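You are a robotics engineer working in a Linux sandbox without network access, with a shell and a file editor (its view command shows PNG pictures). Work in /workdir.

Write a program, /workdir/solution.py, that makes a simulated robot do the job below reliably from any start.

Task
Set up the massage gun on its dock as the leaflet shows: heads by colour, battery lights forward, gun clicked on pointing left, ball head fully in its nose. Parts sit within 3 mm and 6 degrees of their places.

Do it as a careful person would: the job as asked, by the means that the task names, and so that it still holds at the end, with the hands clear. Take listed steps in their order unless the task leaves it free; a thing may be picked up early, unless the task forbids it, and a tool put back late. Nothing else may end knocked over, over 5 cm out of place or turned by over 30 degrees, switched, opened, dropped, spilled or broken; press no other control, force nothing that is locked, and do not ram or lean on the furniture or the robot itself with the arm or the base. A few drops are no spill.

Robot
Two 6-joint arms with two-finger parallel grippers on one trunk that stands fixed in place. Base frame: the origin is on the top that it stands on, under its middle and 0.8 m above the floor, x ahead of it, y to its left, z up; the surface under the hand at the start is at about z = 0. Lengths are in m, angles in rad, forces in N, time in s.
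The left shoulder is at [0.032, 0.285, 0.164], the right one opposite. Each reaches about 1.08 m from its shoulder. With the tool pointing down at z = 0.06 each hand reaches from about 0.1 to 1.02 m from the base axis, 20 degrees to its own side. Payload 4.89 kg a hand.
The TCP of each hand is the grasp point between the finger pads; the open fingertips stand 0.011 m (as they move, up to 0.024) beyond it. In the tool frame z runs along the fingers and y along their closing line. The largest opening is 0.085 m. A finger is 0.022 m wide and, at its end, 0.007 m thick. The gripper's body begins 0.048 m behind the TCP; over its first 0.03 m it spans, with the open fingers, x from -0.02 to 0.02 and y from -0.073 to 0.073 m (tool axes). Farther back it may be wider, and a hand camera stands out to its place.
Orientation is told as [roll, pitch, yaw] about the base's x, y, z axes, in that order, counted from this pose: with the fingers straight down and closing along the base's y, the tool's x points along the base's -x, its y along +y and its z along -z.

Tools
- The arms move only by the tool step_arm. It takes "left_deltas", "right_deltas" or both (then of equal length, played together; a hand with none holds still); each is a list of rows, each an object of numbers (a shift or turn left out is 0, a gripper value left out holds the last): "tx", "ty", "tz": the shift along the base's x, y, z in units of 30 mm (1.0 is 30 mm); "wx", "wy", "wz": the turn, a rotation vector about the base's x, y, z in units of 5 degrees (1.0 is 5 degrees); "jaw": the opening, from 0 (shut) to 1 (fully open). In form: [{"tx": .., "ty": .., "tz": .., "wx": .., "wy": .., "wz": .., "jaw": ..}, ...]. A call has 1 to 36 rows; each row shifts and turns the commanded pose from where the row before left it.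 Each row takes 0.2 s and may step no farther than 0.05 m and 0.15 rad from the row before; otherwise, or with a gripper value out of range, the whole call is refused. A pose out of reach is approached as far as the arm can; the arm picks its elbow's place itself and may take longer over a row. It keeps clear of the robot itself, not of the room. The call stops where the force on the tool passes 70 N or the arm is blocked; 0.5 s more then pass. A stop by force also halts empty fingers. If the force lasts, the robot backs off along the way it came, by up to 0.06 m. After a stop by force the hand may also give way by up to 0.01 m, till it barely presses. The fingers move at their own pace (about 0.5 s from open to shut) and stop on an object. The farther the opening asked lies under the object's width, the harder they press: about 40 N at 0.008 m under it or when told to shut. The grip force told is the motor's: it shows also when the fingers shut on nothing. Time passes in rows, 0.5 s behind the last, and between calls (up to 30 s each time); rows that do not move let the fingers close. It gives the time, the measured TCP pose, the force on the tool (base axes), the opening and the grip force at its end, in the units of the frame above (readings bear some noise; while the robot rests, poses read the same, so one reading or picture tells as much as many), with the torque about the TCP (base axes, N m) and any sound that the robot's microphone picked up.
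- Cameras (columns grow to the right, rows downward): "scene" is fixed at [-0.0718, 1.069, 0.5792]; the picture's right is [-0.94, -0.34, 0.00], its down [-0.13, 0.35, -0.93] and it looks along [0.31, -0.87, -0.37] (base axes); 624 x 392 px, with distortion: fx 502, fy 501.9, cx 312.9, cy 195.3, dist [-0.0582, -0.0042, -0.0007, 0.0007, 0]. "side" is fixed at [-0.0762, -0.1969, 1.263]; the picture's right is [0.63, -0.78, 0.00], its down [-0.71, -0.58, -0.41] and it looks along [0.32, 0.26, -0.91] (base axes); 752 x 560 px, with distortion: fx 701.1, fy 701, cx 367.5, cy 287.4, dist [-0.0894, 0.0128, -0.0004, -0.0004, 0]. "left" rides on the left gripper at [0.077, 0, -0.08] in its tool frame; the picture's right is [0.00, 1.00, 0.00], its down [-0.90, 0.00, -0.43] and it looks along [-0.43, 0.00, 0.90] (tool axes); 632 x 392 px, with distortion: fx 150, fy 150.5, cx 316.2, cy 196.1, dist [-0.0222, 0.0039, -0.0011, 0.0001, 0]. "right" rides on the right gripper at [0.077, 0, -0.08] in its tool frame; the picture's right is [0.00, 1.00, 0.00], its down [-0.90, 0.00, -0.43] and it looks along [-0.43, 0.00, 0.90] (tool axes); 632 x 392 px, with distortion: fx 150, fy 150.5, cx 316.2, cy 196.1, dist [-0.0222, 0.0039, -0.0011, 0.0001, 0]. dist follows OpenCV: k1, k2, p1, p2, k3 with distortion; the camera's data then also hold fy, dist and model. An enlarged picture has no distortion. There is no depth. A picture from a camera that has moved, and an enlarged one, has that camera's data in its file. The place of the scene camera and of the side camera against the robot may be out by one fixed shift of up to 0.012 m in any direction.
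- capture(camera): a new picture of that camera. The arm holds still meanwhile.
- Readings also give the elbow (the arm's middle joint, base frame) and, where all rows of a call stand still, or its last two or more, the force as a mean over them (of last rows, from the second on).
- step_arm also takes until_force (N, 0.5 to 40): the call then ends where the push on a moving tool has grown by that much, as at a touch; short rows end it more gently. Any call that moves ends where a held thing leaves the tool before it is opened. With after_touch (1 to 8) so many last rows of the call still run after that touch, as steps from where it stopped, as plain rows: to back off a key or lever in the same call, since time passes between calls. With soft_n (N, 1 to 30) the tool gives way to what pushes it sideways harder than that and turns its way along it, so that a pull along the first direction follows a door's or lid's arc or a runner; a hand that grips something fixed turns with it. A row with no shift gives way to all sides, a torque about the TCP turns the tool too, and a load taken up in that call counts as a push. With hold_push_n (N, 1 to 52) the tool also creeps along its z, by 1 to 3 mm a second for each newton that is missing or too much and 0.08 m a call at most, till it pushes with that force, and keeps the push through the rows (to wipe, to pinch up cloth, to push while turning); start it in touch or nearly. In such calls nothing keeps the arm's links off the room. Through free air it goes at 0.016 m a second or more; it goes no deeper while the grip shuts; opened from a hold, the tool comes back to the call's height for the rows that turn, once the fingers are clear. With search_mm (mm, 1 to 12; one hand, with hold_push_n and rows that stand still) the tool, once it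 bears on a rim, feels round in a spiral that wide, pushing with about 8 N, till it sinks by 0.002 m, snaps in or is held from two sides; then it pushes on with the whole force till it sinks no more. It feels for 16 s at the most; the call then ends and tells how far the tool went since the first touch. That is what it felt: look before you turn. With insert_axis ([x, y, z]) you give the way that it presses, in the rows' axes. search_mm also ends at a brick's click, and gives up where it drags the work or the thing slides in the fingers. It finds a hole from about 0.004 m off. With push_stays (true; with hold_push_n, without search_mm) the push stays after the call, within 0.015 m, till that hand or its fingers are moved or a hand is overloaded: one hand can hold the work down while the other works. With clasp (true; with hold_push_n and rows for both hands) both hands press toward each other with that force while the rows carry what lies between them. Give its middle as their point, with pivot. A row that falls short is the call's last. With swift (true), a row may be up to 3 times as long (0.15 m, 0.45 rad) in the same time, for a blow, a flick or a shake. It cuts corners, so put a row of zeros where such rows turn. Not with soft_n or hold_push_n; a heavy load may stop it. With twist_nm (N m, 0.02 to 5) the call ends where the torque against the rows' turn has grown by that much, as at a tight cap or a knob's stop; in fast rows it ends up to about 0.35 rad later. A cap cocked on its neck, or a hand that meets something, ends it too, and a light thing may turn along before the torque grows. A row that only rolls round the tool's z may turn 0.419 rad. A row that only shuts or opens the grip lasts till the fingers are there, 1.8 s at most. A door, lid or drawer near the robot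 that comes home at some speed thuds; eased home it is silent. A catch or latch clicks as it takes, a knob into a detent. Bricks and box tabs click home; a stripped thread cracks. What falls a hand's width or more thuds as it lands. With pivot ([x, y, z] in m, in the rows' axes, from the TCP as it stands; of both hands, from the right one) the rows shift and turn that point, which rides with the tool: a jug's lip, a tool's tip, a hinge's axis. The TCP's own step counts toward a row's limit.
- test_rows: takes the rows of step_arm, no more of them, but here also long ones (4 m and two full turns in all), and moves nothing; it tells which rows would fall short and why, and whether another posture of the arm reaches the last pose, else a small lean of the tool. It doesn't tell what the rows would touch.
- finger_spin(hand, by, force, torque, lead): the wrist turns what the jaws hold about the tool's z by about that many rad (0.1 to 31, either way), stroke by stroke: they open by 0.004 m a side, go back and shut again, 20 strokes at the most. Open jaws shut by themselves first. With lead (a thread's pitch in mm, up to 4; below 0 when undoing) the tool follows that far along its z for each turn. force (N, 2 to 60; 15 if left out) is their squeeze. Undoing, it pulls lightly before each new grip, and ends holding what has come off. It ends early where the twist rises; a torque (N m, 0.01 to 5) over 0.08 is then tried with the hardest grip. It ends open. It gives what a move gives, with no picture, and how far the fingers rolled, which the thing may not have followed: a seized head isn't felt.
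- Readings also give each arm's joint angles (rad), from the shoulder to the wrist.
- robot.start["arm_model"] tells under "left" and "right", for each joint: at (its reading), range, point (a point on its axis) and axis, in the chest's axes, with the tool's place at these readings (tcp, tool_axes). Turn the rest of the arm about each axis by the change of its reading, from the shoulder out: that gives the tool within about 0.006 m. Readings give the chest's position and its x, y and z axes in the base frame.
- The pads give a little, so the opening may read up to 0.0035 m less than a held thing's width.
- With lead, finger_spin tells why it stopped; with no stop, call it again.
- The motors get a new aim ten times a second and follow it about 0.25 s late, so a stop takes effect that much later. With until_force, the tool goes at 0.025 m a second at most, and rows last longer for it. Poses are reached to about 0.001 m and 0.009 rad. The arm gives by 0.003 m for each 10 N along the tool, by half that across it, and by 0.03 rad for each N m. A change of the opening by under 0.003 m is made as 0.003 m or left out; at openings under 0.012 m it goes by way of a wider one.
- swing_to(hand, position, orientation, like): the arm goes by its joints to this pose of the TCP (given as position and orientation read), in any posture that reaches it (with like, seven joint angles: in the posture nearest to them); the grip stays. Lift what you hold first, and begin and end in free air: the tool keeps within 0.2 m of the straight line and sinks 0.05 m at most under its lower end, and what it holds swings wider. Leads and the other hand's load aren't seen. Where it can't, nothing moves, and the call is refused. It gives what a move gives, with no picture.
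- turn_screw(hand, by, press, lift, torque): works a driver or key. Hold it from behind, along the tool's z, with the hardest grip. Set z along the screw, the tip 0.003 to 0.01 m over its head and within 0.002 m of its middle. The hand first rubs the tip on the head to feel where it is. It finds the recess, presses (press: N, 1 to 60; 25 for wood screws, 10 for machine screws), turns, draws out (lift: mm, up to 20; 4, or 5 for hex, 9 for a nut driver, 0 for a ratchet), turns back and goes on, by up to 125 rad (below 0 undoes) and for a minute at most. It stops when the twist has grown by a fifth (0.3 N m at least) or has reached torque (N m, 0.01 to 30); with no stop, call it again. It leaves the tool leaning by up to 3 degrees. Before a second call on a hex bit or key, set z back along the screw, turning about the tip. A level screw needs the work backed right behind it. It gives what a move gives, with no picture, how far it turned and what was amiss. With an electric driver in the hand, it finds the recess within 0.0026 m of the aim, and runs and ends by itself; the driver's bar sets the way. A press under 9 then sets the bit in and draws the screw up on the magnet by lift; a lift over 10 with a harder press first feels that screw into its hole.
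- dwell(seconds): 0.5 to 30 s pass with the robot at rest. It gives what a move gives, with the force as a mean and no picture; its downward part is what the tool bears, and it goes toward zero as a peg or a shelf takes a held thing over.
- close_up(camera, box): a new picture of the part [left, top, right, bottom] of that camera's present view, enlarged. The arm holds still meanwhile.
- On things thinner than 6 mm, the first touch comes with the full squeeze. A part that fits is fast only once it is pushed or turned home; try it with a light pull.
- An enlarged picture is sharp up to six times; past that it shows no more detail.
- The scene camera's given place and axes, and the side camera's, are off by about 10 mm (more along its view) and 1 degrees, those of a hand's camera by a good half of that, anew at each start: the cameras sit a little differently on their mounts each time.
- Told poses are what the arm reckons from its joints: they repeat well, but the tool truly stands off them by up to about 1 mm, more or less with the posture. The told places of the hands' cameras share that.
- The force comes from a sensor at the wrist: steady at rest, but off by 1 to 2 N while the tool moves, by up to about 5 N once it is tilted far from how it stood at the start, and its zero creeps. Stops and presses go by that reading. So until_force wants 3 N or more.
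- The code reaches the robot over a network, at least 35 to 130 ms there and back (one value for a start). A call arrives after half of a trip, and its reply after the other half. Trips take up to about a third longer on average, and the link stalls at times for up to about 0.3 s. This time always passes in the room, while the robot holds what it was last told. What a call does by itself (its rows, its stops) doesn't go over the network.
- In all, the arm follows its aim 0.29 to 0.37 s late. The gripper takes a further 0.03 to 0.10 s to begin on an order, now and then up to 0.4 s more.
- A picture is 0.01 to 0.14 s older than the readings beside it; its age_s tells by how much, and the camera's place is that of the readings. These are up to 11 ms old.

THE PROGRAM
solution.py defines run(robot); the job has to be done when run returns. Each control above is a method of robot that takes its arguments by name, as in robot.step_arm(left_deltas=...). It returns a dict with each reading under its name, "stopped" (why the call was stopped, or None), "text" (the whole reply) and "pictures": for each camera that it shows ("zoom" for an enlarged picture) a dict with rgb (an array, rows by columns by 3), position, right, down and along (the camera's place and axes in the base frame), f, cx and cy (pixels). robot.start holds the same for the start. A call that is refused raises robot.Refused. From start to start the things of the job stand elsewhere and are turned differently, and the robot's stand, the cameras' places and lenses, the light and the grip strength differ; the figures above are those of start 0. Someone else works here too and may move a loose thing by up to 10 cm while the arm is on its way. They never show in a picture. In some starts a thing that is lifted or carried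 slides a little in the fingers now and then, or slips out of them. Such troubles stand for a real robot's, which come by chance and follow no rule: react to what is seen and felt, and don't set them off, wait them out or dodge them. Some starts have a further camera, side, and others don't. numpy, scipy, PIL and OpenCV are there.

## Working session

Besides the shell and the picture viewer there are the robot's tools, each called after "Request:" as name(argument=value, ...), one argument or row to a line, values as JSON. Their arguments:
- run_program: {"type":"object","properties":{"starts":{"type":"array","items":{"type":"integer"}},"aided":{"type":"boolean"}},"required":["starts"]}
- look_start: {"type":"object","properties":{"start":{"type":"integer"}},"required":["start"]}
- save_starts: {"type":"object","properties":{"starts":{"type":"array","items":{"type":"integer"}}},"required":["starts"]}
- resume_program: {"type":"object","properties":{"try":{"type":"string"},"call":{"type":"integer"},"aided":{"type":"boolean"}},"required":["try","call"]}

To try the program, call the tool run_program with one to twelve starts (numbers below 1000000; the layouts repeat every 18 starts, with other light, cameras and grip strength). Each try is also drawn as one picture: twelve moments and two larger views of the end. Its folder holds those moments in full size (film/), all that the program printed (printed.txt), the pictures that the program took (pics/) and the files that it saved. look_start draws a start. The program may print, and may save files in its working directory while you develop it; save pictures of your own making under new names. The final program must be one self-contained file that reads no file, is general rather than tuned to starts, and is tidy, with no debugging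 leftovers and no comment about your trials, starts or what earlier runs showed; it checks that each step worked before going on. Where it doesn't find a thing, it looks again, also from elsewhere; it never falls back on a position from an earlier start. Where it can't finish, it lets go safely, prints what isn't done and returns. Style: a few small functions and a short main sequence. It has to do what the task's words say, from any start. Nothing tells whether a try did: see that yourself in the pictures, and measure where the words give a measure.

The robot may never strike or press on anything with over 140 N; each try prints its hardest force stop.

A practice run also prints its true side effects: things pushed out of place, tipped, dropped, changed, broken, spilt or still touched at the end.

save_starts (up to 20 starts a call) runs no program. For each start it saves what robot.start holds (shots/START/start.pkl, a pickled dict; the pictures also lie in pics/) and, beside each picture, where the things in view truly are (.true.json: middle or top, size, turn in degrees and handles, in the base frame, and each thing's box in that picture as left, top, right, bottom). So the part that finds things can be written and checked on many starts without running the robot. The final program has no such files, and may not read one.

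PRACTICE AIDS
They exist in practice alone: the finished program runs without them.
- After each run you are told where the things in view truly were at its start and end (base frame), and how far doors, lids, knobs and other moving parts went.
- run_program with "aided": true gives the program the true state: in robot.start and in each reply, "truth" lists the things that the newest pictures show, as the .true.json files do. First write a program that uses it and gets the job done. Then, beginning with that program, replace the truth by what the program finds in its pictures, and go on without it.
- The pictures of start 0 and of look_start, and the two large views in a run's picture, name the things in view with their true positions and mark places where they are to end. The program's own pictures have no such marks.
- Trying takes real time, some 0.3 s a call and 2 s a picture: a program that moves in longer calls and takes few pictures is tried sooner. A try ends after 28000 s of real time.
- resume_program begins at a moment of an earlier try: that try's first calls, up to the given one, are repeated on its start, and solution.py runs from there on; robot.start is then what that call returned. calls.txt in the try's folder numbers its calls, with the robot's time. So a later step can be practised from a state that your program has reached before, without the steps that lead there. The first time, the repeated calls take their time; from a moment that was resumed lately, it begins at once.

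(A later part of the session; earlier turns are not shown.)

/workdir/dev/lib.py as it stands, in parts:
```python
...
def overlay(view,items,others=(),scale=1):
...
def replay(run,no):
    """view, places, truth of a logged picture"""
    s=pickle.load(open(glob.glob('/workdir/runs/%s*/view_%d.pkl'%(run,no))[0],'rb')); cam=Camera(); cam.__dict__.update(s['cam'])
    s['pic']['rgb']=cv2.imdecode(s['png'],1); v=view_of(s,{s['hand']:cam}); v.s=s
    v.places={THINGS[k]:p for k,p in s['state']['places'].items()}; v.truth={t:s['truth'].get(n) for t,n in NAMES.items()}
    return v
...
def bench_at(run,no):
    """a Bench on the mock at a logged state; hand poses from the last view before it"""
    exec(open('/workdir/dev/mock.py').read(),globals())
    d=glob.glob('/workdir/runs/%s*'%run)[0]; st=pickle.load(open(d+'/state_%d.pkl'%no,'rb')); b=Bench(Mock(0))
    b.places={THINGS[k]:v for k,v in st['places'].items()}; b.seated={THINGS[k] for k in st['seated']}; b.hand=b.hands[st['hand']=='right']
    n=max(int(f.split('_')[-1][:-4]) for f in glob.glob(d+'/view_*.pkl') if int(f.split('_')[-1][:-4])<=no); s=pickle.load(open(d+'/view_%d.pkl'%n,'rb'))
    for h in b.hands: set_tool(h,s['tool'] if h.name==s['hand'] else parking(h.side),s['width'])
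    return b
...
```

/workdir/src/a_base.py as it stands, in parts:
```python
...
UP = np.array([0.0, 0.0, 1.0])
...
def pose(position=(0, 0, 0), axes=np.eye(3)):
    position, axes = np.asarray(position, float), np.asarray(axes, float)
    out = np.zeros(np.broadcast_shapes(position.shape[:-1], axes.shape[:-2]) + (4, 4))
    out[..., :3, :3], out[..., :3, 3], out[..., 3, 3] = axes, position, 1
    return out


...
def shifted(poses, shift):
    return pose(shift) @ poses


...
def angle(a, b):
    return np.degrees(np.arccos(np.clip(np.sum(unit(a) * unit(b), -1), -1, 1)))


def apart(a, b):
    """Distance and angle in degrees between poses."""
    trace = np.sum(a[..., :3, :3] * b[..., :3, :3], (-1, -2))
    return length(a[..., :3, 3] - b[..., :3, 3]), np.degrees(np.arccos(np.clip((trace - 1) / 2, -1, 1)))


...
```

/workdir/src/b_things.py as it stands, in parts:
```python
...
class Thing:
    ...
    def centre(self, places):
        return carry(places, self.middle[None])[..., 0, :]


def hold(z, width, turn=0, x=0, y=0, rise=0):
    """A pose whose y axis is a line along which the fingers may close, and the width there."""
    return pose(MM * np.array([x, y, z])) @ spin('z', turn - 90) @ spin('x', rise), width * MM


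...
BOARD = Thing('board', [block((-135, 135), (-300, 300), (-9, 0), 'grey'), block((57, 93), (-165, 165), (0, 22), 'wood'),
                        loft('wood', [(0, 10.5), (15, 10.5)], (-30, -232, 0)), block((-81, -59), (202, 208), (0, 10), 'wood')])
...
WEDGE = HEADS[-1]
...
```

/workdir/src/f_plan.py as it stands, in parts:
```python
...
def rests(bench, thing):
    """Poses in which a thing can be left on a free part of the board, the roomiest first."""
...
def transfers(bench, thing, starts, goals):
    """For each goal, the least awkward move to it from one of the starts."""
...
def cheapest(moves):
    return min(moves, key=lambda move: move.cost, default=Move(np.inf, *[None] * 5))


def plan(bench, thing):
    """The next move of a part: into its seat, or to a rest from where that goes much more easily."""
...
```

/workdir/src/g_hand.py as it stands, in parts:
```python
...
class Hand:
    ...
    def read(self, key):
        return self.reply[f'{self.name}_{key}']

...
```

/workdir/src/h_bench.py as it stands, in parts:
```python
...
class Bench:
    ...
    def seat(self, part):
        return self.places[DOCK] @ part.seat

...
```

```bash
cd /workdir; cat dev/lib.py dev/tplan.py dev/trand.py dev/spy.py dev/build.sh; ls runs | tail -20; ls runs/026_start411 | head; cat runs/026_start411/printed.txt | head -30
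```

```text
import sys,pickle,glob,time
sys.path.insert(0,'/workdir/dev')
exec(''.join(open(f).read() for f in sorted(glob.glob('/workdir/src/*.py'))))
from montage import grid
np.set_printoptions(suppress=True,linewidth=170,precision=4)
def tool_of(pos,ori): return pose(pos,Rotation.from_euler('xyz',ori).as_matrix())@DOWN
def overlay(view,items,others=(),scale=1):
    im=(view.raw[...,::-1]*255).astype(np.uint8).copy()
    if scale!=1: im=cv2.resize(im,None,fx=scale,fy=scale,interpolation=cv2.INTER_CUBIC)
    for solids,place in items:
        m=Match(solids,place,view,others,0.8)
        if not len(m.points): continue
        uv=(view.project(carry(place,m.points))+0.5)*scale-0.5; ok=(m.strength>0.25)&(abs(m.misfit(place))<0.6+0.6/m.scale)
        for p,o in zip(uv,ok): cv2.circle(im,tuple((p*16).astype(int)),14,(255,255,0) if o else (0,0,255),-1,cv2.LINE_AA,4)
    return im
NAMES={t:('battery pack' if t is BATTERY else 'massage gun' if t is GUN else t.name.replace(' head',' massage head')) for t in PARTS}
def view_of(s,cams):
    sp=gripper(s['width']); p=s['pic']; C=s['tool']@LENS
    ray=C[:3,:3]@[(316-p['cx'])/p['f'],(194-p['cy'])/p['f'],1]; tgt=s.get('target',C[:3,3]+ray*(0.03-C[2,3])/ray[2])
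    return View(p,cams[s['hand']],wrist_frame(-1 if s['hand']=='right' else 1,s['tool']),tgt,placed(s['tool'],sp[sp[:,2]>-0.09]))
def true_place(t,thing):
    """pose from truth (yaw,tilt) is ambiguous when tilted; gives centre only"""
    return np.array(t['centre'])
def load_survey(f):
    D=pickle.load(open(f,'rb')); cams=dict(left=Camera(),right=Camera()); S=D['shots']
    l,r,dock,board=pickle.load(open(f.replace('survey','cal'),'rb')); cams['left'].__dict__.update(l); cams['right'].__dict__.update(r)
    return D,[view_of(s,cams) for s in S],dock,pose([*board[:2,3],0.009])@spin('z',heading(board))
def true_pose(th,tr):
    """for gun and battery: upright, or gun on its left side"""
    if th is GUN and tr['tilt']>45: R=spin('z',tr['yaw'])@spin('x',float(__import__('os').environ.get('SG',1))*86)
    else: R=spin('z',tr['yaw'])
    return shifted(R,np.array(tr['centre'])-th.centre(R))
def search_points(dock,board,step=6):
    pts=carry(board,np.mgrid[-200:170:step,-420:420:step,0:110:step].reshape(3,-1).T*MM)
    others=[(s,dock) for s in DOCK.solids[:1]]+[(BOARD.solids[1],board)]
    return pts[np.all([s.distance(carry(inverse(p),pts))>0.006 for s,p in others],0)],others
THINGS={t.name:t for t in PARTS+[DOCK,BOARD]}; NAMES[DOCK]='charging dock'
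def replay(run,no):
    """view, places, truth of a logged picture"""
    s=pickle.load(open(glob.glob('/workdir/runs/%s*/view_%d.pkl'%(run,no))[0],'rb')); cam=Camera(); cam.__dict__.update(s['cam'])
    s['pic']['rgb']=cv2.imdecode(s['png'],1); v=view_of(s,{s['hand']:cam}); v.s=s
    v.places={THINGS[k]:p for k,p in s['state']['places'].items()}; v.truth={t:s['truth'].get(n) for t,n in NAMES.items()}
    return v
def solids_of(places,*without): return [(s,p) for t,p in places.items() if t not in without for s in t.solids]
def bench_at(run,no):
    """a Bench on the mock at a logged state; hand poses from the last view before it"""
    exec(open('/workdir/dev/mock.py').read(),globals())
    d=glob.glob('/workdir/runs/%s*'%run)[0]; st=pickle.load(open(d+'/state_%d.pkl'%no,'rb')); b=Bench(Mock(0))
    b.places={THINGS[k]:v for k,v in st['places'].items()}; b.seated={THINGS[k] for k in st['seated']}; b.hand=b.hands[st['hand']=='right']
    n=max(int(f.split('_')[-1][:-4]) for f in glob.glob(d+'/view_*.pkl') if int(f.split('_')[-1][:-4])<=no); s=pickle.load(open(d+'/view_%d.pkl'%n,'rb'))
    for h in b.hands: set_tool(h,s['tool'] if h.name==s['hand'] else parking(h.side),s['width'])
    return b
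def set_tool(h,T,w):
    h.reply=dict(h.reply); h.reply.update({h.name+'_position':T[:3,3].tolist(),h.name+'_orientation':Rotation.from_matrix((T@DOWN)[:3,:3]).as_euler('xyz').tolist(),h.name+'_width':w})
def blame(b,h,tools,obstacles=None):
    ob=b.obstacles() if obstacles is None else obstacles; names={id(s):t.name+str(i) for t in THINGS.values() for i,s in enumerate(t.solids)}; names.update({id(s):'keep%d'%i for i,s in enumerate(KEEP_OUT)}); names[id(UNSEEN)]='unseen'
    g=leeway(h.side,tools,h.spheres,ob); T=tools[g.argmin()][None]; arm,be,ro,m=posture(h.side,T); al=np.concatenate([arm,placed(T,h.spheres)],1)
    c=[clearance(al,[o])[0] for o in ob+fixtures(h.side)]; k=int(np.argmin(c)); up=(length(al[:,12::2,None,:3]-arm[:,None,:5,:3])-al[:,12::2,None,3]).min()-0.085
    return 'min %.0f at %d/%d (ends %.0f %.0f): %s %.0f margin %.0f upper %.0f roll %.1f'%(g.min()*1000,g.argmin(),len(g),g[0]*1000,g[-1]*1000,names.get(id((ob+fixtures(h.side))[k][0]),'fix%d'%(k-len(ob))),c[k]*1000,m[0]*1000,up*1000,ro[0])

def pic_view(run,no,cam,width=0.085,hand='left'):
    """a View from the pics/ of any try"""
    import json
    f=glob.glob('/workdir/runs/%s*/pics/%03d_zoom.png'%(run,no))[0]; p=json.load(open(f[:-3]+'json')); p['rgb']=cv2.imread(f)[...,::-1]
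    C=pose(p['position'],Rotation.from_matrix(np.c_[p['right'],p['down'],p['along']]).as_matrix()); L=pose(LENS[:3,3],Rotation.from_matrix(LENS[:3,:3]).as_matrix())
    v=view_of(dict(pic=p,hand=hand,tool=C@inverse(L),width=width),{hand:cam}); v.no=no; return v
exec(open('/workdir/dev/lib.py').read()); exec(open('/workdir/dev/mock.py').read())
for th in PARTS: t=time.time(); print(th.name,len(grips(th)[0]),len(bulk(th)),round(time.time()-t,1),end='; ')
print()
for f in sorted(glob.glob('/workdir/runs/%s*/found.pkl'%sys.argv[1])):
    D,V,dock,board=load_survey(f.replace('found','survey')); F=pickle.load(open(f,'rb')); print(f[14:26])
    F['ball head']=F['ball head']@spin('z',np.degrees(np.arctan2(F['ball head'][2,1],F['ball head'][2,0]))); b=Bench(Mock(0)); b.places={BOARD:board,DOCK:dock,**{t:F[t.name] for t in PARTS}}
    for th in PARTS:
        for k in range(3):
            t=time.time(); m=plan(b,th)
            if m.hand is None: print('  ',th.name,'NO PLAN'); break
            A,B=m.start@m.grasp,m.goal@m.grasp; seat=apart(m.goal,b.seat(th))[0]<1e-6
            g=[leeway(m.hand.side,T[None],gripper(m.width+2*GAP,m.width),b.obstacles(th))[0]*1000 for T in(A,B)]
            print('  %-13s %-5s cost %.1f w %.0f lean %.0f/%.0f gap %.1f/%.1f'%(th.name,m.hand.name,m.cost,m.width*1000,angle(A[:3,2],-UP),angle(B[:3,2],-UP),*g),'tip',(carry(m.grasp,fingertip(m.width)*UP[None])[0]*1000).round().astype(int),'cam',B[:3,0].round(1),'' if seat else 'REST %s'%th.centre(m.goal).round(2),'%.1fs'%(time.time()-t))
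            b.places[th]=m.goal; b.hand=m.hand
            if seat: break
        b.places[th]=b.seat(th)
# feasibility of parts that were moved or dropped
exec(open('/workdir/dev/lib.py').read()); exec(open('/workdir/dev/mock.py').read())
seed=int(sys.argv[1]); rng=np.random.default_rng(seed); tally=collections.Counter(); T0=time.time()
def random_place(b,th):
    for _ in range(200):
        if th is GUN: R=rng.choice([pose(),spin('x',86),spin('x',-86)]); kind='up' if R[2,2]>.9 else 'side%+d'%np.sign(R[2,1])
        elif rng.random()<0.3 and th is not BALL: R,kind=pose(),'up'
        else: R,kind=SIDEWAYS@spin('z',90 if th is HEADS[0] else 90*rng.integers(4)*(th is not BALL)),'lying'
        R=spin('z',rng.uniform(0,360))@R; c0=th.centre(b.places[th]); s=rng.random()*(kind!='up')*(rng.random()<.5); c=c0*(1-s)+s*th.centre(b.seat(th)); a=rng.uniform(0,6.28); c=c+rng.uniform(0.03,0.1)*np.array([np.cos(a),np.sin(a),0])
        loc=carry(inverse(b.places[BOARD]),c[None])[0]; z=BOARD_TOP if abs(loc[0])<.135 and abs(loc[1])<.3 else 0
        loc=carry(inverse(b.places[DOCK]),c[None])[0]; z=DOCK_TOP if abs(loc[0])<.05 and abs(loc[1])<.12 and kind!='up' else z
        P=shifted(R,np.r_[c[:2]-th.centre(R)[:2],z+0.0005-carry(R,th.corners)[:,2].min()])
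        if clearance(placed(P[None],bulk(th)),b.obstacles(th))[0]>0: return P,kind
while time.time()-T0<400:
  for f in sorted(glob.glob('/workdir/runs/016*/found.pkl')):
    D,V,dock,board=load_survey(f.replace('found','survey')); F=pickle.load(open(f,'rb'))
    b=Bench(Mock(0)); b.places={BOARD:board,DOCK:dock,**{t:F[t.name] for t in PARTS}}
    for th in PARTS:
        if time.time()-T0>400: break
        if th in HEADS[:5] and rng.random()<.5: b.places[th]=b.seat(th); b.seated.add(th); continue
        P,kind=random_place(b,th)
        while kind=='up': P,kind=random_place(b,th)
        b.places[th]=P; t=time.time(); res='loop'
        keep=dict(b.places)
        for k in range(6):
            m=plan(b,th); o=th
            if m.cost==np.inf:
                try: o,m=way_round(b,th)
                except Trouble: res='NONE'; break
            b.places[o]=m.goal; b.hand=m.hand
            if o is th and apart(m.goal,b.seat(th))[0]<1e-6: res='ok%d'%k; break
        b.places=keep
        tally[th.name.split()[0] if th in(GUN,BATTERY,BALL) else 'head',kind,res]+=1
        if res[:2]!='ok':
            c=th.centre(P); near=sorted((length(o.centre(b.places[o])-c),o.name[:5]) for o in PARTS if o is not th and o not in b.seated)[:1]
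            print(f[23:26],th.name,kind,res,'at board',((c-board[:3,3])*1000).round(),'axis',P[:3,2].round(1),'x',P[:3,0].round(1),'Y0 %.2f'%board[1,3],[(n,round(d*1000)) for d,n in near],'%.0fs'%(time.time()-t),flush=True)
        b.places[th]=b.seat(th); b.seated.add(th)
print('; '.join('%s %s %s %d'%(*k,n) for k,n in sorted(tally.items())))


# ======== development wrapper
import pickle,time,traceback
_run=run
_N={t:('battery pack' if t is BATTERY else 'massage gun' if t is GUN else t.name.replace(' head',' massage head')) for t in PARTS}; _N[DOCK]='charging dock'
_S=dict(calls=0,truth={},bench=None,t0=time.time(),views=[],clock=0); _log=open('log.txt','w',buffering=1)
def log(*a): print('[%d %.0fs]'%(_S['calls'],time.time()-_S['t0']),*a,file=_log)
def r1(v): return np.round(v,1).tolist()
def err(th,place):
    tr=_S['truth'].get(_N.get(th))
    if not tr: return ''
    dy=(heading(place)+(-90 if th is DOCK else 0)-tr['yaw']+180/th.fold)%(360/th.fold)-180/th.fold
    return 'err %s tilt %.1f/%d%s'%(r1((th.centre(place)-tr['centre'])*1000),angle(place[:3,2],UP),tr['tilt'],'' if th.fold==ROUND else ' dyaw %.1f'%dy)
class Spy:
    def __init__(s,robot): s.r=robot; s.start=robot.start; s.Refused=robot.Refused
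    def step_arm(s,**k):
        r=s.r.step_arm(**k); _S['calls']+=1; h='left' if 'left_deltas' in k else 'right'
        if r['stopped'] and 'changed by as mu' not in r['stopped'] or r.get('heard'): log('   reply',h,str(r['stopped'])[:70],r.get('heard'),'F',r[h+'_contact_force'],'at',r[h+'_position'],'w',r[h+'_width'])
        return r
    def close_up(s,**k):
        r=s.r.close_up(**k); _S['calls']+=1
        for t in r.get('truth',[]): _S['truth'][t['name']]=t
        return r
def wrap(owner,name,after=None,before=None):
    f=globals()[name] if owner is None else getattr(owner,name)
    def g(*a,**k):
        if before: before(*a,**k)
        try: r=f(*a,**k)
        except Trouble as e:
            if not getattr(e,'told',0): log('!! TROUBLE in',name,':',e); e.told=1
            raise
        if after: after(r,*a,**k)
        return r
    if owner is None: globals()[name]=g
    else: setattr(owner,name,g)
def state(b): return dict(places={t.name:p for t,p in b.places.items()},seated=[t.name for t in b.seated],clicked=b.clicked,hand=b.hand.name,cams=[dict(h.camera.__dict__) for h in b.hands],traces={t.name:p for t,p in b.traces.items()})
def keep(b): pickle.dump(state(b),open('state_%d.pkl'%_S['calls'],'wb'))
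def _snap(v,h,c,r):
    v.no=_S['calls']
    pickle.dump(dict(hand=h.name,png=cv2.imencode('.png',_S['pic']['rgb'])[1],pic={k:x for k,x in _S['pic'].items() if k!='rgb'},tool=h.pose,width=h.read('width'),target=c,cam=dict(h.camera.__dict__),truth=dict(_S['truth']),state=state(_S['bench'])),open('view_%d.pkl'%v.no,'wb'))
wrap(View,'__init__',lambda r,v,p,*a:_S.update(pic=p))
wrap(Hand,'snap',_snap)
wrap(Bench,'__init__',lambda r,b,robot:_S.update(bench=b))
wrap(Fit,'__init__',lambda r,f,*a,**k:_S.update(fit=f,fits=(_S.get('fits',[])+[f])[-2:]))
wrap(Bench,'confirm',lambda r,b,th,views,*a,**k:log('  confirm',th.name,r,[v.no for v in views],'share %.2f vis %d'%(_S['fit'].share,_S['fit'].visible),err(th,_S['fit'].place)))
wrap(Bench,'review',lambda r,b,parts,views:r and log('  REVIEW: gone',[t.name for t in PARTS if t not in b.places],[v.no for v in views]))
wrap(Bench,'search',before=lambda b,w:log('search',w.name))
wrap(None,'find',lambda f,th,views,*a:log('  find',th.name,len(views),f and 'merit %.2f %s at %s'%(f.merit,err(th,f.place),th.centre(f.place).round(3).tolist())))
wrap(None,'calibrate',lambda r,c,*a:log('calibrate',r1(c.error[:3]*1000),np.degrees(c.error[3:]).round(2).tolist(),'bend',np.degrees(c.bend[3:5]).round(2).tolist(),r is not None and err(DOCK,r)))
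def _mv(b,p,m):
    A,B=m.start@m.grasp,m.goal@m.grasp; keep(b)
    log('== MOVE',p.name,m.hand.name,'cost %.1f w %.0f lean %.0f/%.0f'%(m.cost,m.width*1000,angle(A[:3,2],-UP),angle(B[:3,2],-UP)),'from',p.centre(m.start).round(3).tolist(),'to',p.centre(m.goal).round(3).tolist(),'cam',r1(B[:3,0]))
wrap(None,'transfer',before=_mv)
wrap(None,'pick',lambda r,b,p,m:log('  picked w',m.hand.read('width'),'grip',m.hand.read('gripper_force')))
def _g(g,b,p,m,old):
    d=inverse(m.grasp)@g; e=inverse(g)@m.grasp; o=(inverse(g)@np.r_[0,0,0,1]-inverse(m.grasp)@np.r_[0,0,0,1])[:3]
    log('  gauge [%d]'%_S['calls'],'shares',[round(float(f.share),2) for f in _S['fits']],'vis %d'%_S['fit'].visible,'tip shift',r1(o*1000),'rot',r1(np.degrees(Rotation.from_matrix(e[:3,:3]).as_rotvec())),err(p,m.hand.pose@inverse(g)))
wrap(None,'gauge',_g)
wrap(Hand,'feel',lambda r,h,t,f,*a:log('  feel short %.1f'%(r*1000),'off',r1((h.pose[:3,3]-t[:3,3])*1000),'F',h.read('contact_force')))
def _ins(r,b,part):
    for p in [part]:
        if p in b.places and p in PARTS:
            d=inverse(b.seat(p))@b.places[p]; tr=_S['truth'].get(_N[p],{})
            log('  inspected',p.name,'seated' if p in b.seated else 'NOT SEATED',r1((p.centre(b.places[p])-p.centre(b.seat(p)))*1000),'tilt %.1f yaw %.1f'%(angle(d[:3,2],UP),(heading(d)+180/p.fold)%(360/p.fold)-180/p.fold),'| true',tr.get('centre'),tr.get('yaw'),tr.get('tilt'),r1((inverse(b.places[GUN]@inverse(GUN.seat)@BALL.seat)@b.places[p])[:3,3]*1000) if p is BALL else '')
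    keep(b)
wrap(None,'inspect',_ins)
wrap(None,'press_gun',lambda r,b:log('  pressed, clicked',b.clicked),lambda b:(keep(b),log('== PRESS')))
for _n in ('put','aim','advance','survey','find_board','way_round','set_down'): wrap(None,_n)
def run(robot):
    if globals().get('RESUME'):
        def find_board(b):
            st=RESUME; T={t.name:t for t in PARTS+[DOCK,BOARD]}
            b.places={T[k]:np.array(v) for k,v in st['places'].items()}; b.seated={T[k] for k in st['seated']}; b.clicked=st['clicked']; b.hand=b.hands[st['hand']=='right']
            b.traces={T[k]:np.array(v) for k,v in st['traces'].items()}
            for h,c in zip(b.hands,st['cams']): h.camera.error=np.array(c['error']); h.camera.bend=np.array(c.get('bend',[0.]*6)); h.camera.gains=np.float32(c['gains'])
        globals().update(find_board=find_board,survey=lambda b,h:[])
    try: _run(Spy(robot))
    except Exception: log(traceback.format_exc()); raise
    log('TRUE',{n[:4]:(t['centre'],t['yaw'],t['tilt']) for n,t in _S['truth'].items() if n in _N.values()}); log('END')
#!/bin/sh
# usage: dev/build.sh [extra dev files appended]
cd /workdir && python3 - "$@" <<'PY'
import sys,glob,re,ast
s='\n\n\n'.join(open(f).read().strip() for f in sorted(glob.glob('src/*.py'))+sys.argv[1:])+'\n'
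s=re.sub(r'\n{4,}','\n\n\n',s); ast.parse(s); open('solution.py','w').write(s)
PY
wc -l solution.py
023_start314
023_start315
024_start306
024_start315
024_start326
024_start335
024_start341
025_start315
026_start406
026_start407
026_start408
026_start409
026_start410
026_start411
026_start412
026_start413
026_start414
026_start416
026_start419
026_start423
calls.txt
film
film.png
pics
printed.txt
solution.py
Not done: wedge head
```

```bash
cd /workdir; ls runs/021_start231/state_* | sort -t_ -k3 -n | head -20; grep -n -i "wedge" runs/021_start231/log.txt | head -20; cat > /tmp/t1.py <<'E'
exec(open('/workdir/dev/lib.py').read())
b=bench_at('021_start231',149)
P0=b.places[WEDGE].copy(); print(P0.round(4), angle(P0[:3,2],UP), b.places[BOARD].round(3))
rng=np.random.default_rng(0)
def show(m):
    if m.hand is None: return 'NO PLAN'
    A,B=m.start@m.grasp,m.goal@m.grasp
    return '%s cost %.1f w %.0f lean %.0f/%.0f seat %s'%(m.hand.name,m.cost,m.width*1000,angle(A[:3,2],-UP),angle(B[:3,2],-UP),apart(m.goal,b.seat(WEDGE))[0]<1e-6)
for k in range(14):
    P=P0 if k==0 else shifted(P0@pose(WEDGE.middle)@pose(axes=Rotation.from_rotvec(rng.normal(0,np.radians(2),3)).as_matrix())@pose(-WEDGE.middle),rng.normal(0,0.0008,3))
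    b.places[WEDGE]=P; t=time.time()
    print(k,round(angle(P[:3,2],UP),1),show(cheapest(transfers(b,WEDGE,P@WEDGE.alike,b.seat(WEDGE)@WEDGE.alike))),'%.1fs'%(time.time()-t))
E
python3 /tmp/t1.py
```

```text
runs/021_start231/state_45.pkl
runs/021_start231/state_66.pkl
runs/021_start231/state_87.pkl
runs/021_start231/state_107.pkl
runs/021_start231/state_128.pkl
runs/021_start231/state_149.pkl
runs/021_start231/state_169.pkl
runs/021_start231/state_188.pkl
runs/021_start231/state_209.pkl
runs/021_start231/state_225.pkl
runs/021_start231/state_248.pkl
8:[45 209s]   find wedge head 22 merit 0.70 err [0.4, 0.3, 0.2] tilt 56.9/58 dyaw -1.8 at [0.453, 0.039, 0.033]
62:[149 608s] == MOVE wedge head left cost 11.4 w 23 lean 14/45 from [0.453, 0.039, 0.033] to [0.237, -0.038, 0.058] cam [-0.0, 0.7, -0.7]
63:[153 620s]   confirm wedge head True [153] share 0.49 vis 200 err [0.0, -0.3, 1.2] tilt 56.9/58 dyaw 10.1
70:[169 671s]   confirm wedge head True [167, 169] share 0.70 vis 304 err [0.2, 0.1, -0.8] tilt 0.2/0 dyaw 0.7
71:[169 671s]   inspected wedge head seated [0.2, 0.4, -0.4] tilt 0.0 yaw -1.2 | true [0.236, -0.037, 0.058] -92.0 0 
[[-0.5438 -0.0541  0.8374  0.4257]
 [ 0.1337 -0.9908  0.0229  0.0385]
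 [ 0.8285  0.1244  0.546   0.0152]
 [ 0.      0.      0.      1.    ]] 56.90378857405686 [[ 1.    -0.     0.     0.32 ]
 [ 0.     1.     0.    -0.05 ]
 [ 0.     0.     1.     0.009]
 [ 0.     0.     0.     1.   ]]
0 56.9 left cost inf w 32 lean 57/0 seat True 0.6s
1 57.2 left cost inf w 32 lean 57/0 seat True 0.4s
2 55.5 left cost inf w 32 lean 56/0 seat True 0.4s
3 56.7 left cost inf w 32 lean 57/0 seat True 0.4s
4 55.0 left cost inf w 32 lean 55/0 seat True 0.4s
5 57.0 left cost inf w 32 lean 57/0 seat True 0.4s
6 57.0 left cost inf w 32 lean 57/0 seat True 0.4s
7 57.0 left cost inf w 32 lean 57/0 seat True 0.4s
8 55.8 left cost inf w 32 lean 56/0 seat True 0.4s
9 54.9 left cost inf w 32 lean 55/0 seat True 0.4s
10 55.8 left cost inf w 32 lean 56/0 seat True 0.5s
11 59.1 left cost inf w 32 lean 59/0 seat True 0.4s
12 54.8 left cost inf w 32 lean 55/0 seat True 0.4s
13 58.4 left cost inf w 32 lean 58/0 seat True 0.4s
```

```bash
cd /workdir; ls shots | head -40; python3 - <<'E'
import json,glob
for f in sorted(glob.glob('/workdir/shots/*/pics/000_scene.true.json'),key=lambda s:int(s.split('/')[3])):
    T=json.load(open(f)); T=T if isinstance(T,list) else T.get('things',T)
    print(f.split('/')[3],[(t['name'].split()[0],t['tilt']) for t in T if ('head' in t['name'] or 'batt' in t['name'] or 'gun' in t['name']) and t.get('tilt',0)>3])
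E
```

```text
0
1
10
1005
11
12
13
14
15
16
17
18
19
2
20
2013
23
27
3
33
4
45
5
50007
51
6
63
69
7
8
9
0 [('ball', 90)]
1 [('ball', 90)]
2 [('ball', 90), ('massage', 86)]
3 [('ball', 90)]
4 [('ball', 90)]
5 [('bullet', 90), ('ball', 90), ('massage', 86)]
6 [('bullet', 90), ('ball', 90)]
7 [('ball', 90)]
8 [('ball', 90), ('massage', 86)]
9 [('battery', 23), ('ball', 90), ('massage', 86)]
10 [('ball', 90)]
11 [('ball', 90), ('massage', 86)]
12 [('ball', 90), ('massage', 86)]
13 [('ball', 90), ('massage', 86)]
14 [('ball', 90)]
15 [('wedge', 58), ('ball', 90)]
16 [('ball', 90), ('massage', 86)]
17 [('ball', 90), ('massage', 86)]
18 [('ball', 90)]
19 [('ball', 90)]
20 [('ball', 90), ('massage', 86)]
23 [('bullet', 90), ('ball', 90), ('massage', 86)]
27 [('battery', 23), ('ball', 90), ('massage', 86)]
33 [('wedge', 58), ('ball', 90)]
45 [('battery', 23), ('ball', 90), ('massage', 86)]
51 [('wedge', 58), ('ball', 90)]
63 [('battery', 23), ('ball', 90), ('massage', 86)]
69 [('wedge', 58), ('ball', 90)]
1005 [('wedge', 58), ('ball', 90)]
2013 [('wedge', 58), ('ball', 90)]
50007 [('ball', 90)]
```

```bash
cd /workdir; diff <(sed -n '/^def head/,/^WEDGE/p;/^def fingertip/,/^def posture/p;/^def grips/,/^def rests/p;/^KEEP_OUT/,/^MAST/p' runs/021_start231/solution.py) <(sed -n '/^def head/,/^WEDGE/p;/^def fingertip/,/^def posture/p;/^def grips/,/^def rests/p;/^KEEP_OUT/,/^MAST/p' solution.py) | head -100
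```

```text
57,58c57,59
< def dome(z, radius, first=0):
<     return [(z + radius * np.sin(a), radius * np.cos(a)) for a in np.radians(np.arange(first, 91, 15))]
---
> def dome(z, radius, first=0, height=None):
>     return [(z + (height or radius) * np.sin(a), radius * np.cos(a)) for a in np.radians(np.arange(first, 91, 15))]
> 
99a101,103
>     tall = max(solid.high[2] for solid in solids) / MM
>     holds += [hold(z, width, turn) for z, width in ((24, 23), (6, 16)) for turn in {ROUND: [0], 5: [0, 18], 2: [0, 90]}[fold]]
>     holds += [hold(tall / 2, tall, rise=90)]
104,107c108,110
<     head('fork', [loft('green', [(30.5, 3, 18, 5.5), (33.5, 6, 21, 8.5), (38, 6, 21, 8.5), (41, 3, 18, 5.5)])] +
<          [loft('green', [(37, 7.9)] + dome(59.1, 7.9), (x, 0, 0)) for x in (-13.1, 13.1)], [hold(40, 17, 90), hold(40, 42)], 2),
<     head('bullet', [loft('orange', [(30, 12.3), (45, 12.5), (52, 11.2), (60, 8.3), (65, 4.4), (68, 0.5)])],
<          [hold(38, 25)], ROUND),
---
>     head('fork', [loft('green', [(30.3, 3, 18, 5.7), (33.3, 6, 21, 8.7), (39, 6, 21, 8.7), (42, 3, 18, 5.7)])] +
>          [loft('green', [(37, 8)] + dome(59, 8), (x, 0, 0)) for x in (-13, 13)], [hold(40, 17, 90), hold(40, 42)], 2),
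>     head('bullet', [loft('orange', [(30, 12.5)] + dome(38, 12.9, height=30))], [hold(38, 25.5)], ROUND),
110,111c113,114
<          [loft('red', [(47, 3.6), (51, 3.6), (55, 0.3)], spin('z', turn)[:3, 0] * -out, steps=3)
<           for turn, out in [(0, 0)] + [(72 * k + 1.5, 10.5) for k in range(5)]], [hold(39, 32, turn) for turn in (0, 12, 24)], 5),
---
>          [loft('spike', [(47, 3.6), (51, 3.6), (55, 0.3)], spin('z', turn)[:3, 0] * -out, steps=4)
>           for turn, out in [(0, 0)] + [(72 * k, 11) for k in range(5)]], [hold(39, 32, turn) for turn in (0, 12, 24)], 5),
113,134c116,118
<     head('wedge', [loft('purple', [(30, 1.5, 14.5, 9.5), (32, 3, 16, 11), (64, 2.4, 16, 3.2), (66, 0.8, 14.5, 1.7)])],
<          [hold(41, 32), hold(30, 23, 90)], 2)]
< BATTERY = Thing('battery', [loft('black', [(82, 5.5, 11.5, 13.5), (100, 5.5, 11.5, 13.5)]),
<                             loft('silver', [(0, 9, 18, 20), (82, 9, 18, 20)])],
<                 [hold(z, width, turn) for z in (68, 52) for width, turn in ((36, 0), (40, 90))],
<                 1, DOCK, shifted(spin('z', -90), [0, 88 * MM, -28 * MM]), 28)
< LIGHTS = MM * np.array([(x, -20.3, z) for x in (-1, 0, 1) for z in range(53, 74)])
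< GUN = Thing('gun', [loft('pink', [(21.8, 23.9), (27.9, 23.9)], (0, 0, 64), SIDEWAYS),
<                     loft('black', [(-51.5, 20), (-47.5, 23.8), (21.8, 23.8)], (0, 0, 64), SIDEWAYS),
<                     loft('black', [(27.9, 23.8), (41.5, 23.8), (53.6, 14.9)], (0, 0, 64), SIDEWAYS),
<                     loft('silver', [(53.6, 12.4), (76.3, 12.4)], (0, 0, 64), SIDEWAYS),
<                     loft('black', [(0, 7.5, 17.5, 20), (50, 7.5, 17.5, 20)])],
<             [hold(64, 47.6, 90)] + [hold(z, 35, y=y) for y in (-8, 0, 8) for z in (15, 21)] +
<             [hold(64, width, 90, x, rise=90) for x, width in ((-33, 47.6), (35, 47.6), (41, 47.6), (-66, 24.8))],
<             1, BATTERY, pose([0, 0, 82 * MM]), 18)
< BALL = Thing('ball head', [loft('pink', dome(46, 18.1, -60))] + STEM, [hold(46, 36, turn) for turn in range(45, 136, 15)],
<              ROUND, GUN, shifted(SIDEWAYS, [-58.3 * MM, 0, 64 * MM]), 18)
< BALL.alike = BALL.alike[:1]  # It hangs straightest in the nose when it stays the same way up.
< PARTS = HEADS + [BATTERY, GUN, BALL]
< 
< # Round the board the bench is cluttered: the hands keep out of these spaces, given from the board's middle.
< KEEP_OUT = [block((-400, 500), (-900, 900), (-60, -9)),
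---
>     head('wedge', [loft('purple', [(30, 1.5, 14.5, 9.1), (32, 3, 16, 10.6), (64, 2.4, 16, 3.2), (66, 0.8, 14.5, 1.7)])],
>          [hold(41, 32)], 2)]
> WEDGE = HEADS[-1]
137,138d120
<             prism([(158, -9), (310, 260), (400, 260), (400, -9)], 235),
<             block((360, 500), (-900, 900), (0, 800)), block((-40, 500), (-900, 900), (770, 800)),
141,142d122
<             block((-140, 140), (360, 560), (-9, 70)), block((160, 360), (300, 560), (-9, 70)),
<             block((-130, -45), (-480, -320), (-9, 55)), block((-45, 60), (-430, -325), (-9, 26)),
145d124
<             block((65, 175), (-400, -330), (-9, 220)), block((185, 360), (-490, -335), (-9, 325)),
147,148d125
<             block((-140, 360), (-700, -430), (-9, 80))]
< UNSEEN = block((-200, 200), (-400, 400), (0, 105))
151,490d127
< MAST = prism([(-200, 0), (55, 0), (55, 200), (-30, 900), (-200, 900)], 50)
< 
< 
< 
< # ---------------------------------------------------------------- seeing
< 
< PAINTS = {'red': (358, 12, 0.45), 'orange': (23, 10, 0.6), 'yellow': (47, 10, 0.5), 'green': (130, 35, 0.3),
<           'blue': (212, 18, 0.38), 'purple': (268, 25, 0.27), 'pink': (335, 13, 0.35), 'wood': (32, 16, 0.22)}
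< 
< 
< def likeness(rgb, colour):
<     """From 0 to 1, how well pixels match a colour."""
<     hsv = cv2.cvtColor(rgb.reshape(-1, 1, 3), cv2.COLOR_RGB2HSV).reshape(rgb.shape)
<     hue, saturation, value = np.moveaxis(hsv, -1, 0)
<     if colour == 'black':
<         return ramp(value, 0.45, 0.3) * ramp(saturation * value, 0.1, 0.05)
<     if colour not in PAINTS:
<         return ramp(saturation, 0.6, 0.4) * ramp(value, 0.12, 0.25)
<     centre, spread, least = PAINTS[colour]
<     off = np.abs((hue - centre + 180) % 360 - 180)
<     return ramp(off, spread + 3, spread - 3) * ramp(saturation, least - 0.08, least + 0.08) * ramp(value, 0.08, 0.16)
< 
< 
< def border(colour, inside, outside):
<     """From 0 to 1, how well pairs of pixels could lie on either side of the outline of something of that colour."""
<     like = likeness(inside, colour)
<     if colour == 'black':
<         return np.maximum(like, 0.2) * ramp(outside.max(-1) / (inside.max(-1) + 1e-3), 1.0, 1.25)
<     if colour == 'grey':
<         return likeness(outside, 'wood') * (1 - likeness(inside, 'wood'))
<     return like * (1 - likeness(outside, colour)) if colour in PAINTS else like
< 
< 
< class Camera:
<     """What has been learnt of a hand camera: its mounting error and colour cast."""
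```

```bash
cd /workdir; cat > /tmp/t2.py <<'E'
exec(open('/workdir/dev/lib.py').read())
ims=[]
for no in (153,):
    v=replay('021_start231',no); ims.append(overlay(v,[(WEDGE.solids,v.places[WEDGE])],scale=2))
cv2.imwrite('/tmp/w.png',ims[0])
E
python3 /tmp/t2.py; cat dev/grid.py
```

```text
import sys,cv2
sys.path.insert(0,'/workdir/dev')
from montage import grid
out=sys.argv[1];cols=int(sys.argv[2]);sc=float(sys.argv[3])
ims=[]
for f in sys.argv[4:]:
    im=cv2.imread(f)
    if sc!=1: im=cv2.resize(im,None,fx=sc,fy=sc,interpolation=cv2.INTER_AREA if sc<1 else cv2.INTER_CUBIC)
    cv2.putText(im,f.split('/')[-1][:-4],(3,14),0,0.45,(0,255,255),1)
    ims.append(im)
cv2.imwrite(out,grid(ims,cols))
```

View /tmp/w.png

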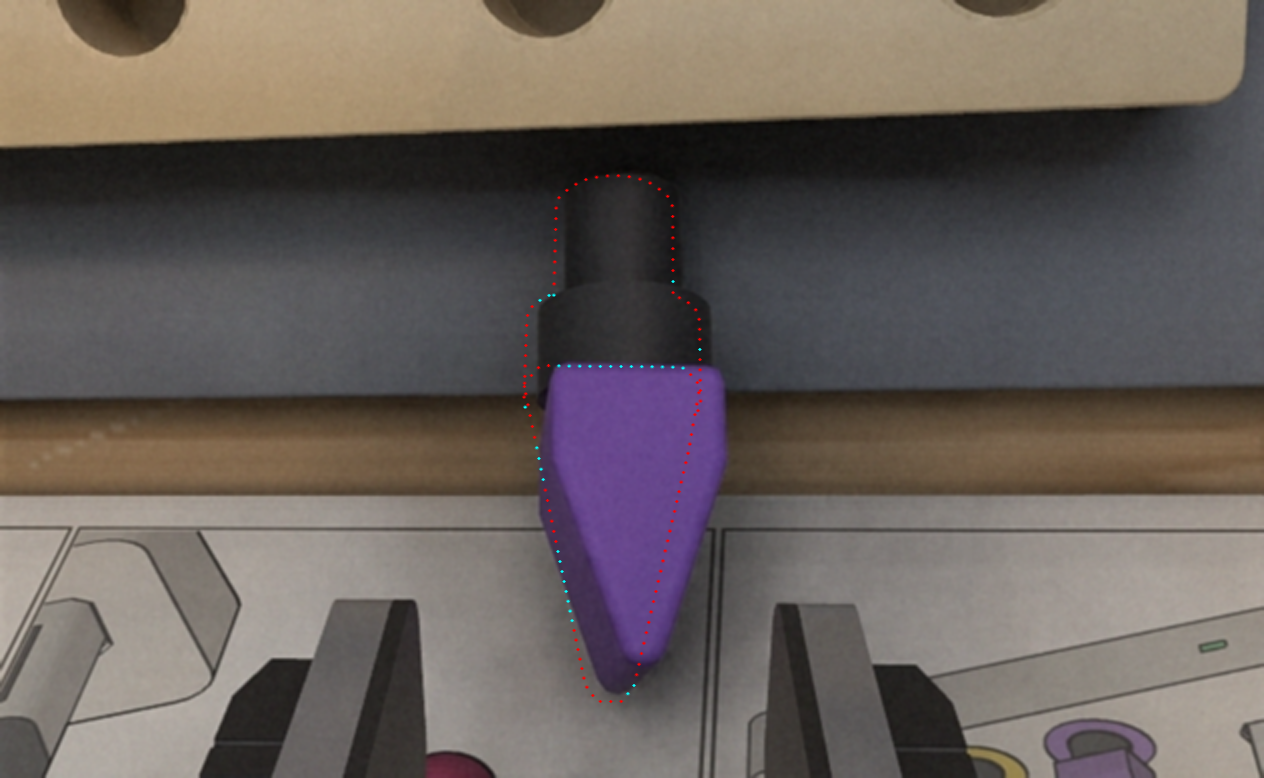

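```bash
cd /workdir; python3 - <<'E'
exec(open('/workdir/dev/ed.py').read())
import inspect
print(open('/workdir/dev/ed.py').read())
s=open('src/b_things.py').read()
s=s.replace("         [hold(41, 32)], 2)]","         [hold(41, 32), hold(30, 23, 90)], 2)]")
open('src/b_things.py','w').write(s)
E
python3 /tmp/t1.py
cat > /tmp/t3.py <<'E'
exec(open('/workdir/dev/lib.py').read())
b=bench_at('021_start231',149)
def show(m):
    if m.hand is None or m.cost==np.inf: return 'NO PLAN'
    A,B=m.start@m.grasp,m.goal@m.grasp
    return '%s cost %.1f w %.0f lean %.0f/%.0f seat %s'%(m.hand.name,m.cost,m.width*1000,angle(A[:3,2],-UP),angle(B[:3,2],-UP),apart(m.goal,b.seat(WEDGE))[0]<1e-6)
R=rests(b,WEDGE)
for P in R[:16]:
    b.places[WEDGE]=P; t=time.time()
    print(WEDGE.centre(P).round(3),'axis',P[:3,2].round(1),'x',P[:3,0].round(1),show(plan(b,WEDGE)),'%.1fs'%(time.time()-t))
E
python3 /tmp/t3.py
```

```text
import sys
def sub(f,old,new,n=1):
    p='/workdir/'+f; s=open(p).read()
    assert s.count(old)>=1, ('missing',f,old[:60])
    assert n==0 or s.count(old)==n, ('count',s.count(old),f,old[:60])
    open(p,'w').write(s.replace(old,new))
def between(f,start,end,new):
    p='/workdir/'+f; s=open(p).read(); a=s.index(start); b=s.index(end,a+1) if end else len(s)
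    open(p,'w').write(s[:a]+new+s[b:])

[[-0.5438 -0.0541  0.8374  0.4257]
 [ 0.1337 -0.9908  0.0229  0.0385]
 [ 0.8285  0.1244  0.546   0.0152]
 [ 0.      0.      0.      1.    ]] 56.90378857405686 [[ 1.    -0.     0.     0.32 ]
 [ 0.     1.     0.    -0.05 ]
 [ 0.     0.     1.     0.009]
 [ 0.     0.     0.     1.   ]]
0 56.9 left cost 11.4 w 23 lean 14/45 seat True 0.6s
1 57.2 left cost 11.4 w 23 lean 13/45 seat True 0.4s
2 55.5 left cost 11.4 w 23 lean 14/45 seat True 0.4s
3 56.7 left cost 11.3 w 23 lean 13/45 seat True 0.4s
4 55.0 left cost 11.3 w 23 lean 12/45 seat True 0.4s
5 57.0 left cost 11.5 w 23 lean 15/45 seat True 0.5s
6 57.0 left cost 11.4 w 23 lean 13/45 seat True 0.4s
7 57.0 left cost 11.3 w 23 lean 13/45 seat True 0.4s
8 55.8 left cost 11.4 w 23 lean 13/45 seat True 0.5s
9 54.9 left cost 11.3 w 23 lean 13/45 seat True 0.4s
10 55.8 left cost 11.3 w 23 lean 12/45 seat True 0.5s
11 59.1 left cost 11.4 w 23 lean 15/45 seat True 0.5s
12 54.8 left cost 11.3 w 23 lean 12/45 seat True 0.5s
13 58.4 left cost 11.4 w 23 lean 14/45 seat True 0.5s
[ 0.39  -0.29   0.025] axis [0.9 0.5 0. ] x [-0. -0.  1.] right cost 18.3 w 23 lean 0/0 seat False 2.0s
[ 0.39  -0.29   0.021] axis [-0.9 -0.5  0. ] x [-0.5  0.9  0. ] left cost 25.2 w 32 lean 0/0 seat False 1.9s
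[0.34  0.155 0.02 ] axis [0.5 0.9 0. ] x [ 0.9 -0.5  0. ] left cost 21.8 w 32 lean 0/0 seat False 1.8s
[ 0.39  -0.29   0.021] axis [-1. -0.  0.] x [-0.  1.  0.] left cost 21.6 w 32 lean 0/0 seat False 1.7s
[ 0.39  -0.29   0.025] axis [ 0.5 -0.9  0. ] x [-0.  0.  1.] right cost 20.5 w 66 lean 0/0 seat False 1.8s
[0.34  0.19  0.025] axis [ 0.5 -0.9  0. ] x [-0.  0.  1.] right cost 21.5 w 66 lean 0/0 seat False 1.9s
[0.34  0.155 0.025] axis [-1. -0.  0.] x [0. 0. 1.] right cost 17.7 w 23 lean 0/0 seat False 2.1s
[ 0.39  -0.29   0.025] axis [-0.9  0.5  0. ] x [ 0. -0.  1.] right cost 17.8 w 23 lean 0/0 seat False 2.1s
[ 0.39  -0.29   0.021] axis [-0.5  0.9  0. ] x [0.9 0.5 0. ] right cost 23.0 w 66 lean 0/0 seat False 1.9s
[ 0.39  -0.29   0.025] axis [-0.9 -0.5  0. ] x [0. 0. 1.] right cost 17.8 w 23 lean 0/0 seat False 2.1s
[ 0.39  -0.29   0.021] axis [-0.9  0.5  0. ] x [0.5 0.9 0. ] left cost 21.8 w 32 lean 0/0 seat False 1.8s
[0.39  0.155 0.025] axis [1. 0. 0.] x [-0. -0.  1.] right cost 22.2 w 66 lean 15/15 seat False 2.0s
[0.34  0.155 0.021] axis [0.9 0.5 0. ] x [ 0.5 -0.9  0. ] right cost 20.9 w 32 lean 0/0 seat False 1.7s
[ 0.39  -0.29   0.025] axis [ 0. -1.  0.] x [-0.  0.  1.] right cost 20.8 w 66 lean 0/0 seat False 1.9s
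[ 0.39  -0.255  0.021] axis [1. 0. 0.] x [ 0. -1.  0.] right cost 23.2 w 32 lean 0/0 seat False 1.7s
[ 0.39  -0.29   0.021] axis [-0.5 -0.9  0. ] x [-0.9  0.5  0. ] right cost 23.9 w 66 lean 0/0 seat False 1.9s
```

```bash
cd /workdir; (timeout 560 python3 dev/trand.py 11 > /tmp/tr11.txt 2>&1 &) ; timeout 560 python3 dev/tplan.py 016 > /tmp/tp.txt 2>&1; grep -c cost /tmp/tp.txt; grep -n "NO PLAN\|REST\|wedge" /tmp/tp.txt | cut -c1-170; sleep 200; cat /tmp/tr11.txt
```

```text
66
1:fork head 620 150 0.5; bullet head 442 119 0.3; flat head 416 163 0.2; spiked head 828 246 0.5; cushion head 410 201 0.2; wedge head 806 133 0.3; battery 604 139 0.2; g
8:  wedge head    left  cost 3.4 w 32 lean 0/0 gap 14.7/5.4 tip [ 0  0 33] cam [-1. -0.  0.]  0.6s
18:  wedge head    left  cost 5.6 w 32 lean 0/0 gap 5.5/5.4 tip [ 0  0 33] cam [-1. -0. -0.]  0.5s
20:  gun           left  cost 14.1 w 48 lean 6/0 gap 13.0/16.0 tip [-33  -8  64] cam [-1.  0. -0.] REST [0.34 0.19 0.03] 2.4s
29:  wedge head    left  cost 3.4 w 32 lean 0/0 gap 14.3/5.4 tip [ 0  0 33] cam [-1.  0. -0.]  0.7s
39:  wedge head    right cost 3.3 w 32 lean 0/0 gap 14.5/5.4 tip [ 0  0 33] cam [-1. -0. -0.]  0.5s
41:  gun           right cost 22.1 w 48 lean 15/15 gap 1.8/19.1 tip [-32  -3  64] cam [-1.  -0.   0.3] REST [0.39 0.09 0.03] 1.7s
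50:  wedge head    left  cost 3.4 w 32 lean 0/0 gap 14.5/5.4 tip [ 0  0 33] cam [-1.  0. -0.]  0.6s
60:  wedge head    left  cost 3.6 w 32 lean 0/0 gap 10.4/5.4 tip [ 0  0 33] cam [-1. -0. -0.]  0.5s
62:  gun           left  cost 10.3 w 35 lean 4/0 gap 13.4/18.0 tip [ 0 -6 21] cam [-0.9 -0.5 -0. ] REST [0.39 0.24 0.03] 3.4s
71:  wedge head    left  cost 3.5 w 32 lean 0/0 gap 10.2/5.4 tip [ 0  0 33] cam [-1.  0. -0.]  0.5s
189 spiked head lying NONE at board [-54. -97.  50.] axis [-0.4 -0.9  0. ] x [0. 0. 1.] Y0 -0.05 [('cushi', 159)] 7s
191 cushion head lying NONE at board [ 31. -19.  18.] axis [0.4 0.9 0. ] x [-0. -0.  1.] Y0 -0.05 [('wedge', 113)] 17s
192 gun side-1 NONE at board [ -83. -176.   23.] axis [ 0.5 -0.8  0.1] x [-0.9 -0.5  0. ] Y0 -0.15 [('ball ', 407)] 6s
193 wedge head lying NONE at board [-67.  -6.  46.] axis [-0.4  0.9  0. ] x [0.9 0.4 0. ] Y0 -0.00 [('batte', 196)] 4s
196 wedge head lying loop at board [-18.  60.  50.] axis [ 0.3 -1.   0. ] x [-0.  0.  1.] Y0 0.00 [('ball ', 181)] 25s
192 ball head lying NONE at board [-98. 168.  19.] axis [ 0.6 -0.8  0. ] x [-0.  0.  1.] Y0 -0.15 [] 6s
```

```bash
cd /workdir; cat /tmp/tr11.txt | tail -n 3 | cut -c1-600; dev/build.sh dev/spy.py; cat dev/brief.py
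```

```text
196 wedge head lying loop at board [-18.  60.  50.] axis [ 0.3 -1.   0. ] x [-0.  0.  1.] Y0 0.00 [('ball ', 181)] 25s
192 ball head lying NONE at board [-98. 168.  19.] axis [ 0.6 -0.8  0. ] x [-0.  0.  1.] Y0 -0.15 [] 6s
196 flat head lying NONE at board [36.  4. 18.] axis [-0.6 -0.8  0. ] x [-0.8  0.6  0. ] Y0 0.00 [('spike', 48)] 13s
1390 solution.py
# usage: brief.py RUN [starts]: the notable lines of the logs
import sys,glob,re,numpy as np
for f in sorted(glob.glob('/workdir/runs/%s_start*/log.txt'%sys.argv[1])):
    if sys.argv[2:] and f.split('start')[1].split('/')[0] not in sys.argv[2:]: continue
    L=open(f).read().split('\n'); print('##',f.split('/')[3],L[-2][:40]); last=None; n=0; part=''
    for l in L:
        l=re.sub(r' \d+s\]',']',l); l=re.sub(r' +',' ',l); show=False
        if 'MOVE' in l:
            p=l.split('MOVE ')[1].split(' cost')[0]; show=p.split()[0]==part.split()[0] if part else False; part=p
            show|=float(l.split('cost ')[1].split()[0])>12
        m=re.search(r'err (\[[^\]]*\])',l); e=np.linalg.norm(eval(m.group(1))) if m else 0
        if 'gauge' in l: show=e>2.2 or np.linalg.norm(eval(re.search(r'tip shift (\[[^\]]*\])',l).group(1)))>3.5
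        if 'confirm' in l: show=e>3 or 'False' in l
        if ' find ' in l: show=e>3 or 'merit' not in l or float(l.split('merit ')[1].split()[0])<0.56
        if 'feel short' in l: show=float(l.split('short ')[1].split()[0])>8.5
        if any(k in l for k in ('TROUBLE','REVIEW','search','NOT SEATED','Error','File ','clicked False')) or 'reply' in l and 'snap' not in l: show=True
        if show:
            key=re.sub(r'^\[\d+\]','',l)
            if key==last or key in (globals().get('seen') or ()): n+=1; continue
            seen=[last,key]; last=key; print('  ',l[:175], '' if 'MOVE' in l or ' find' in l or 'confirm' in l or 'insp' in l else '<'+part[:6]+'>')
    if n: print('   (%d repeats)'%n)
```

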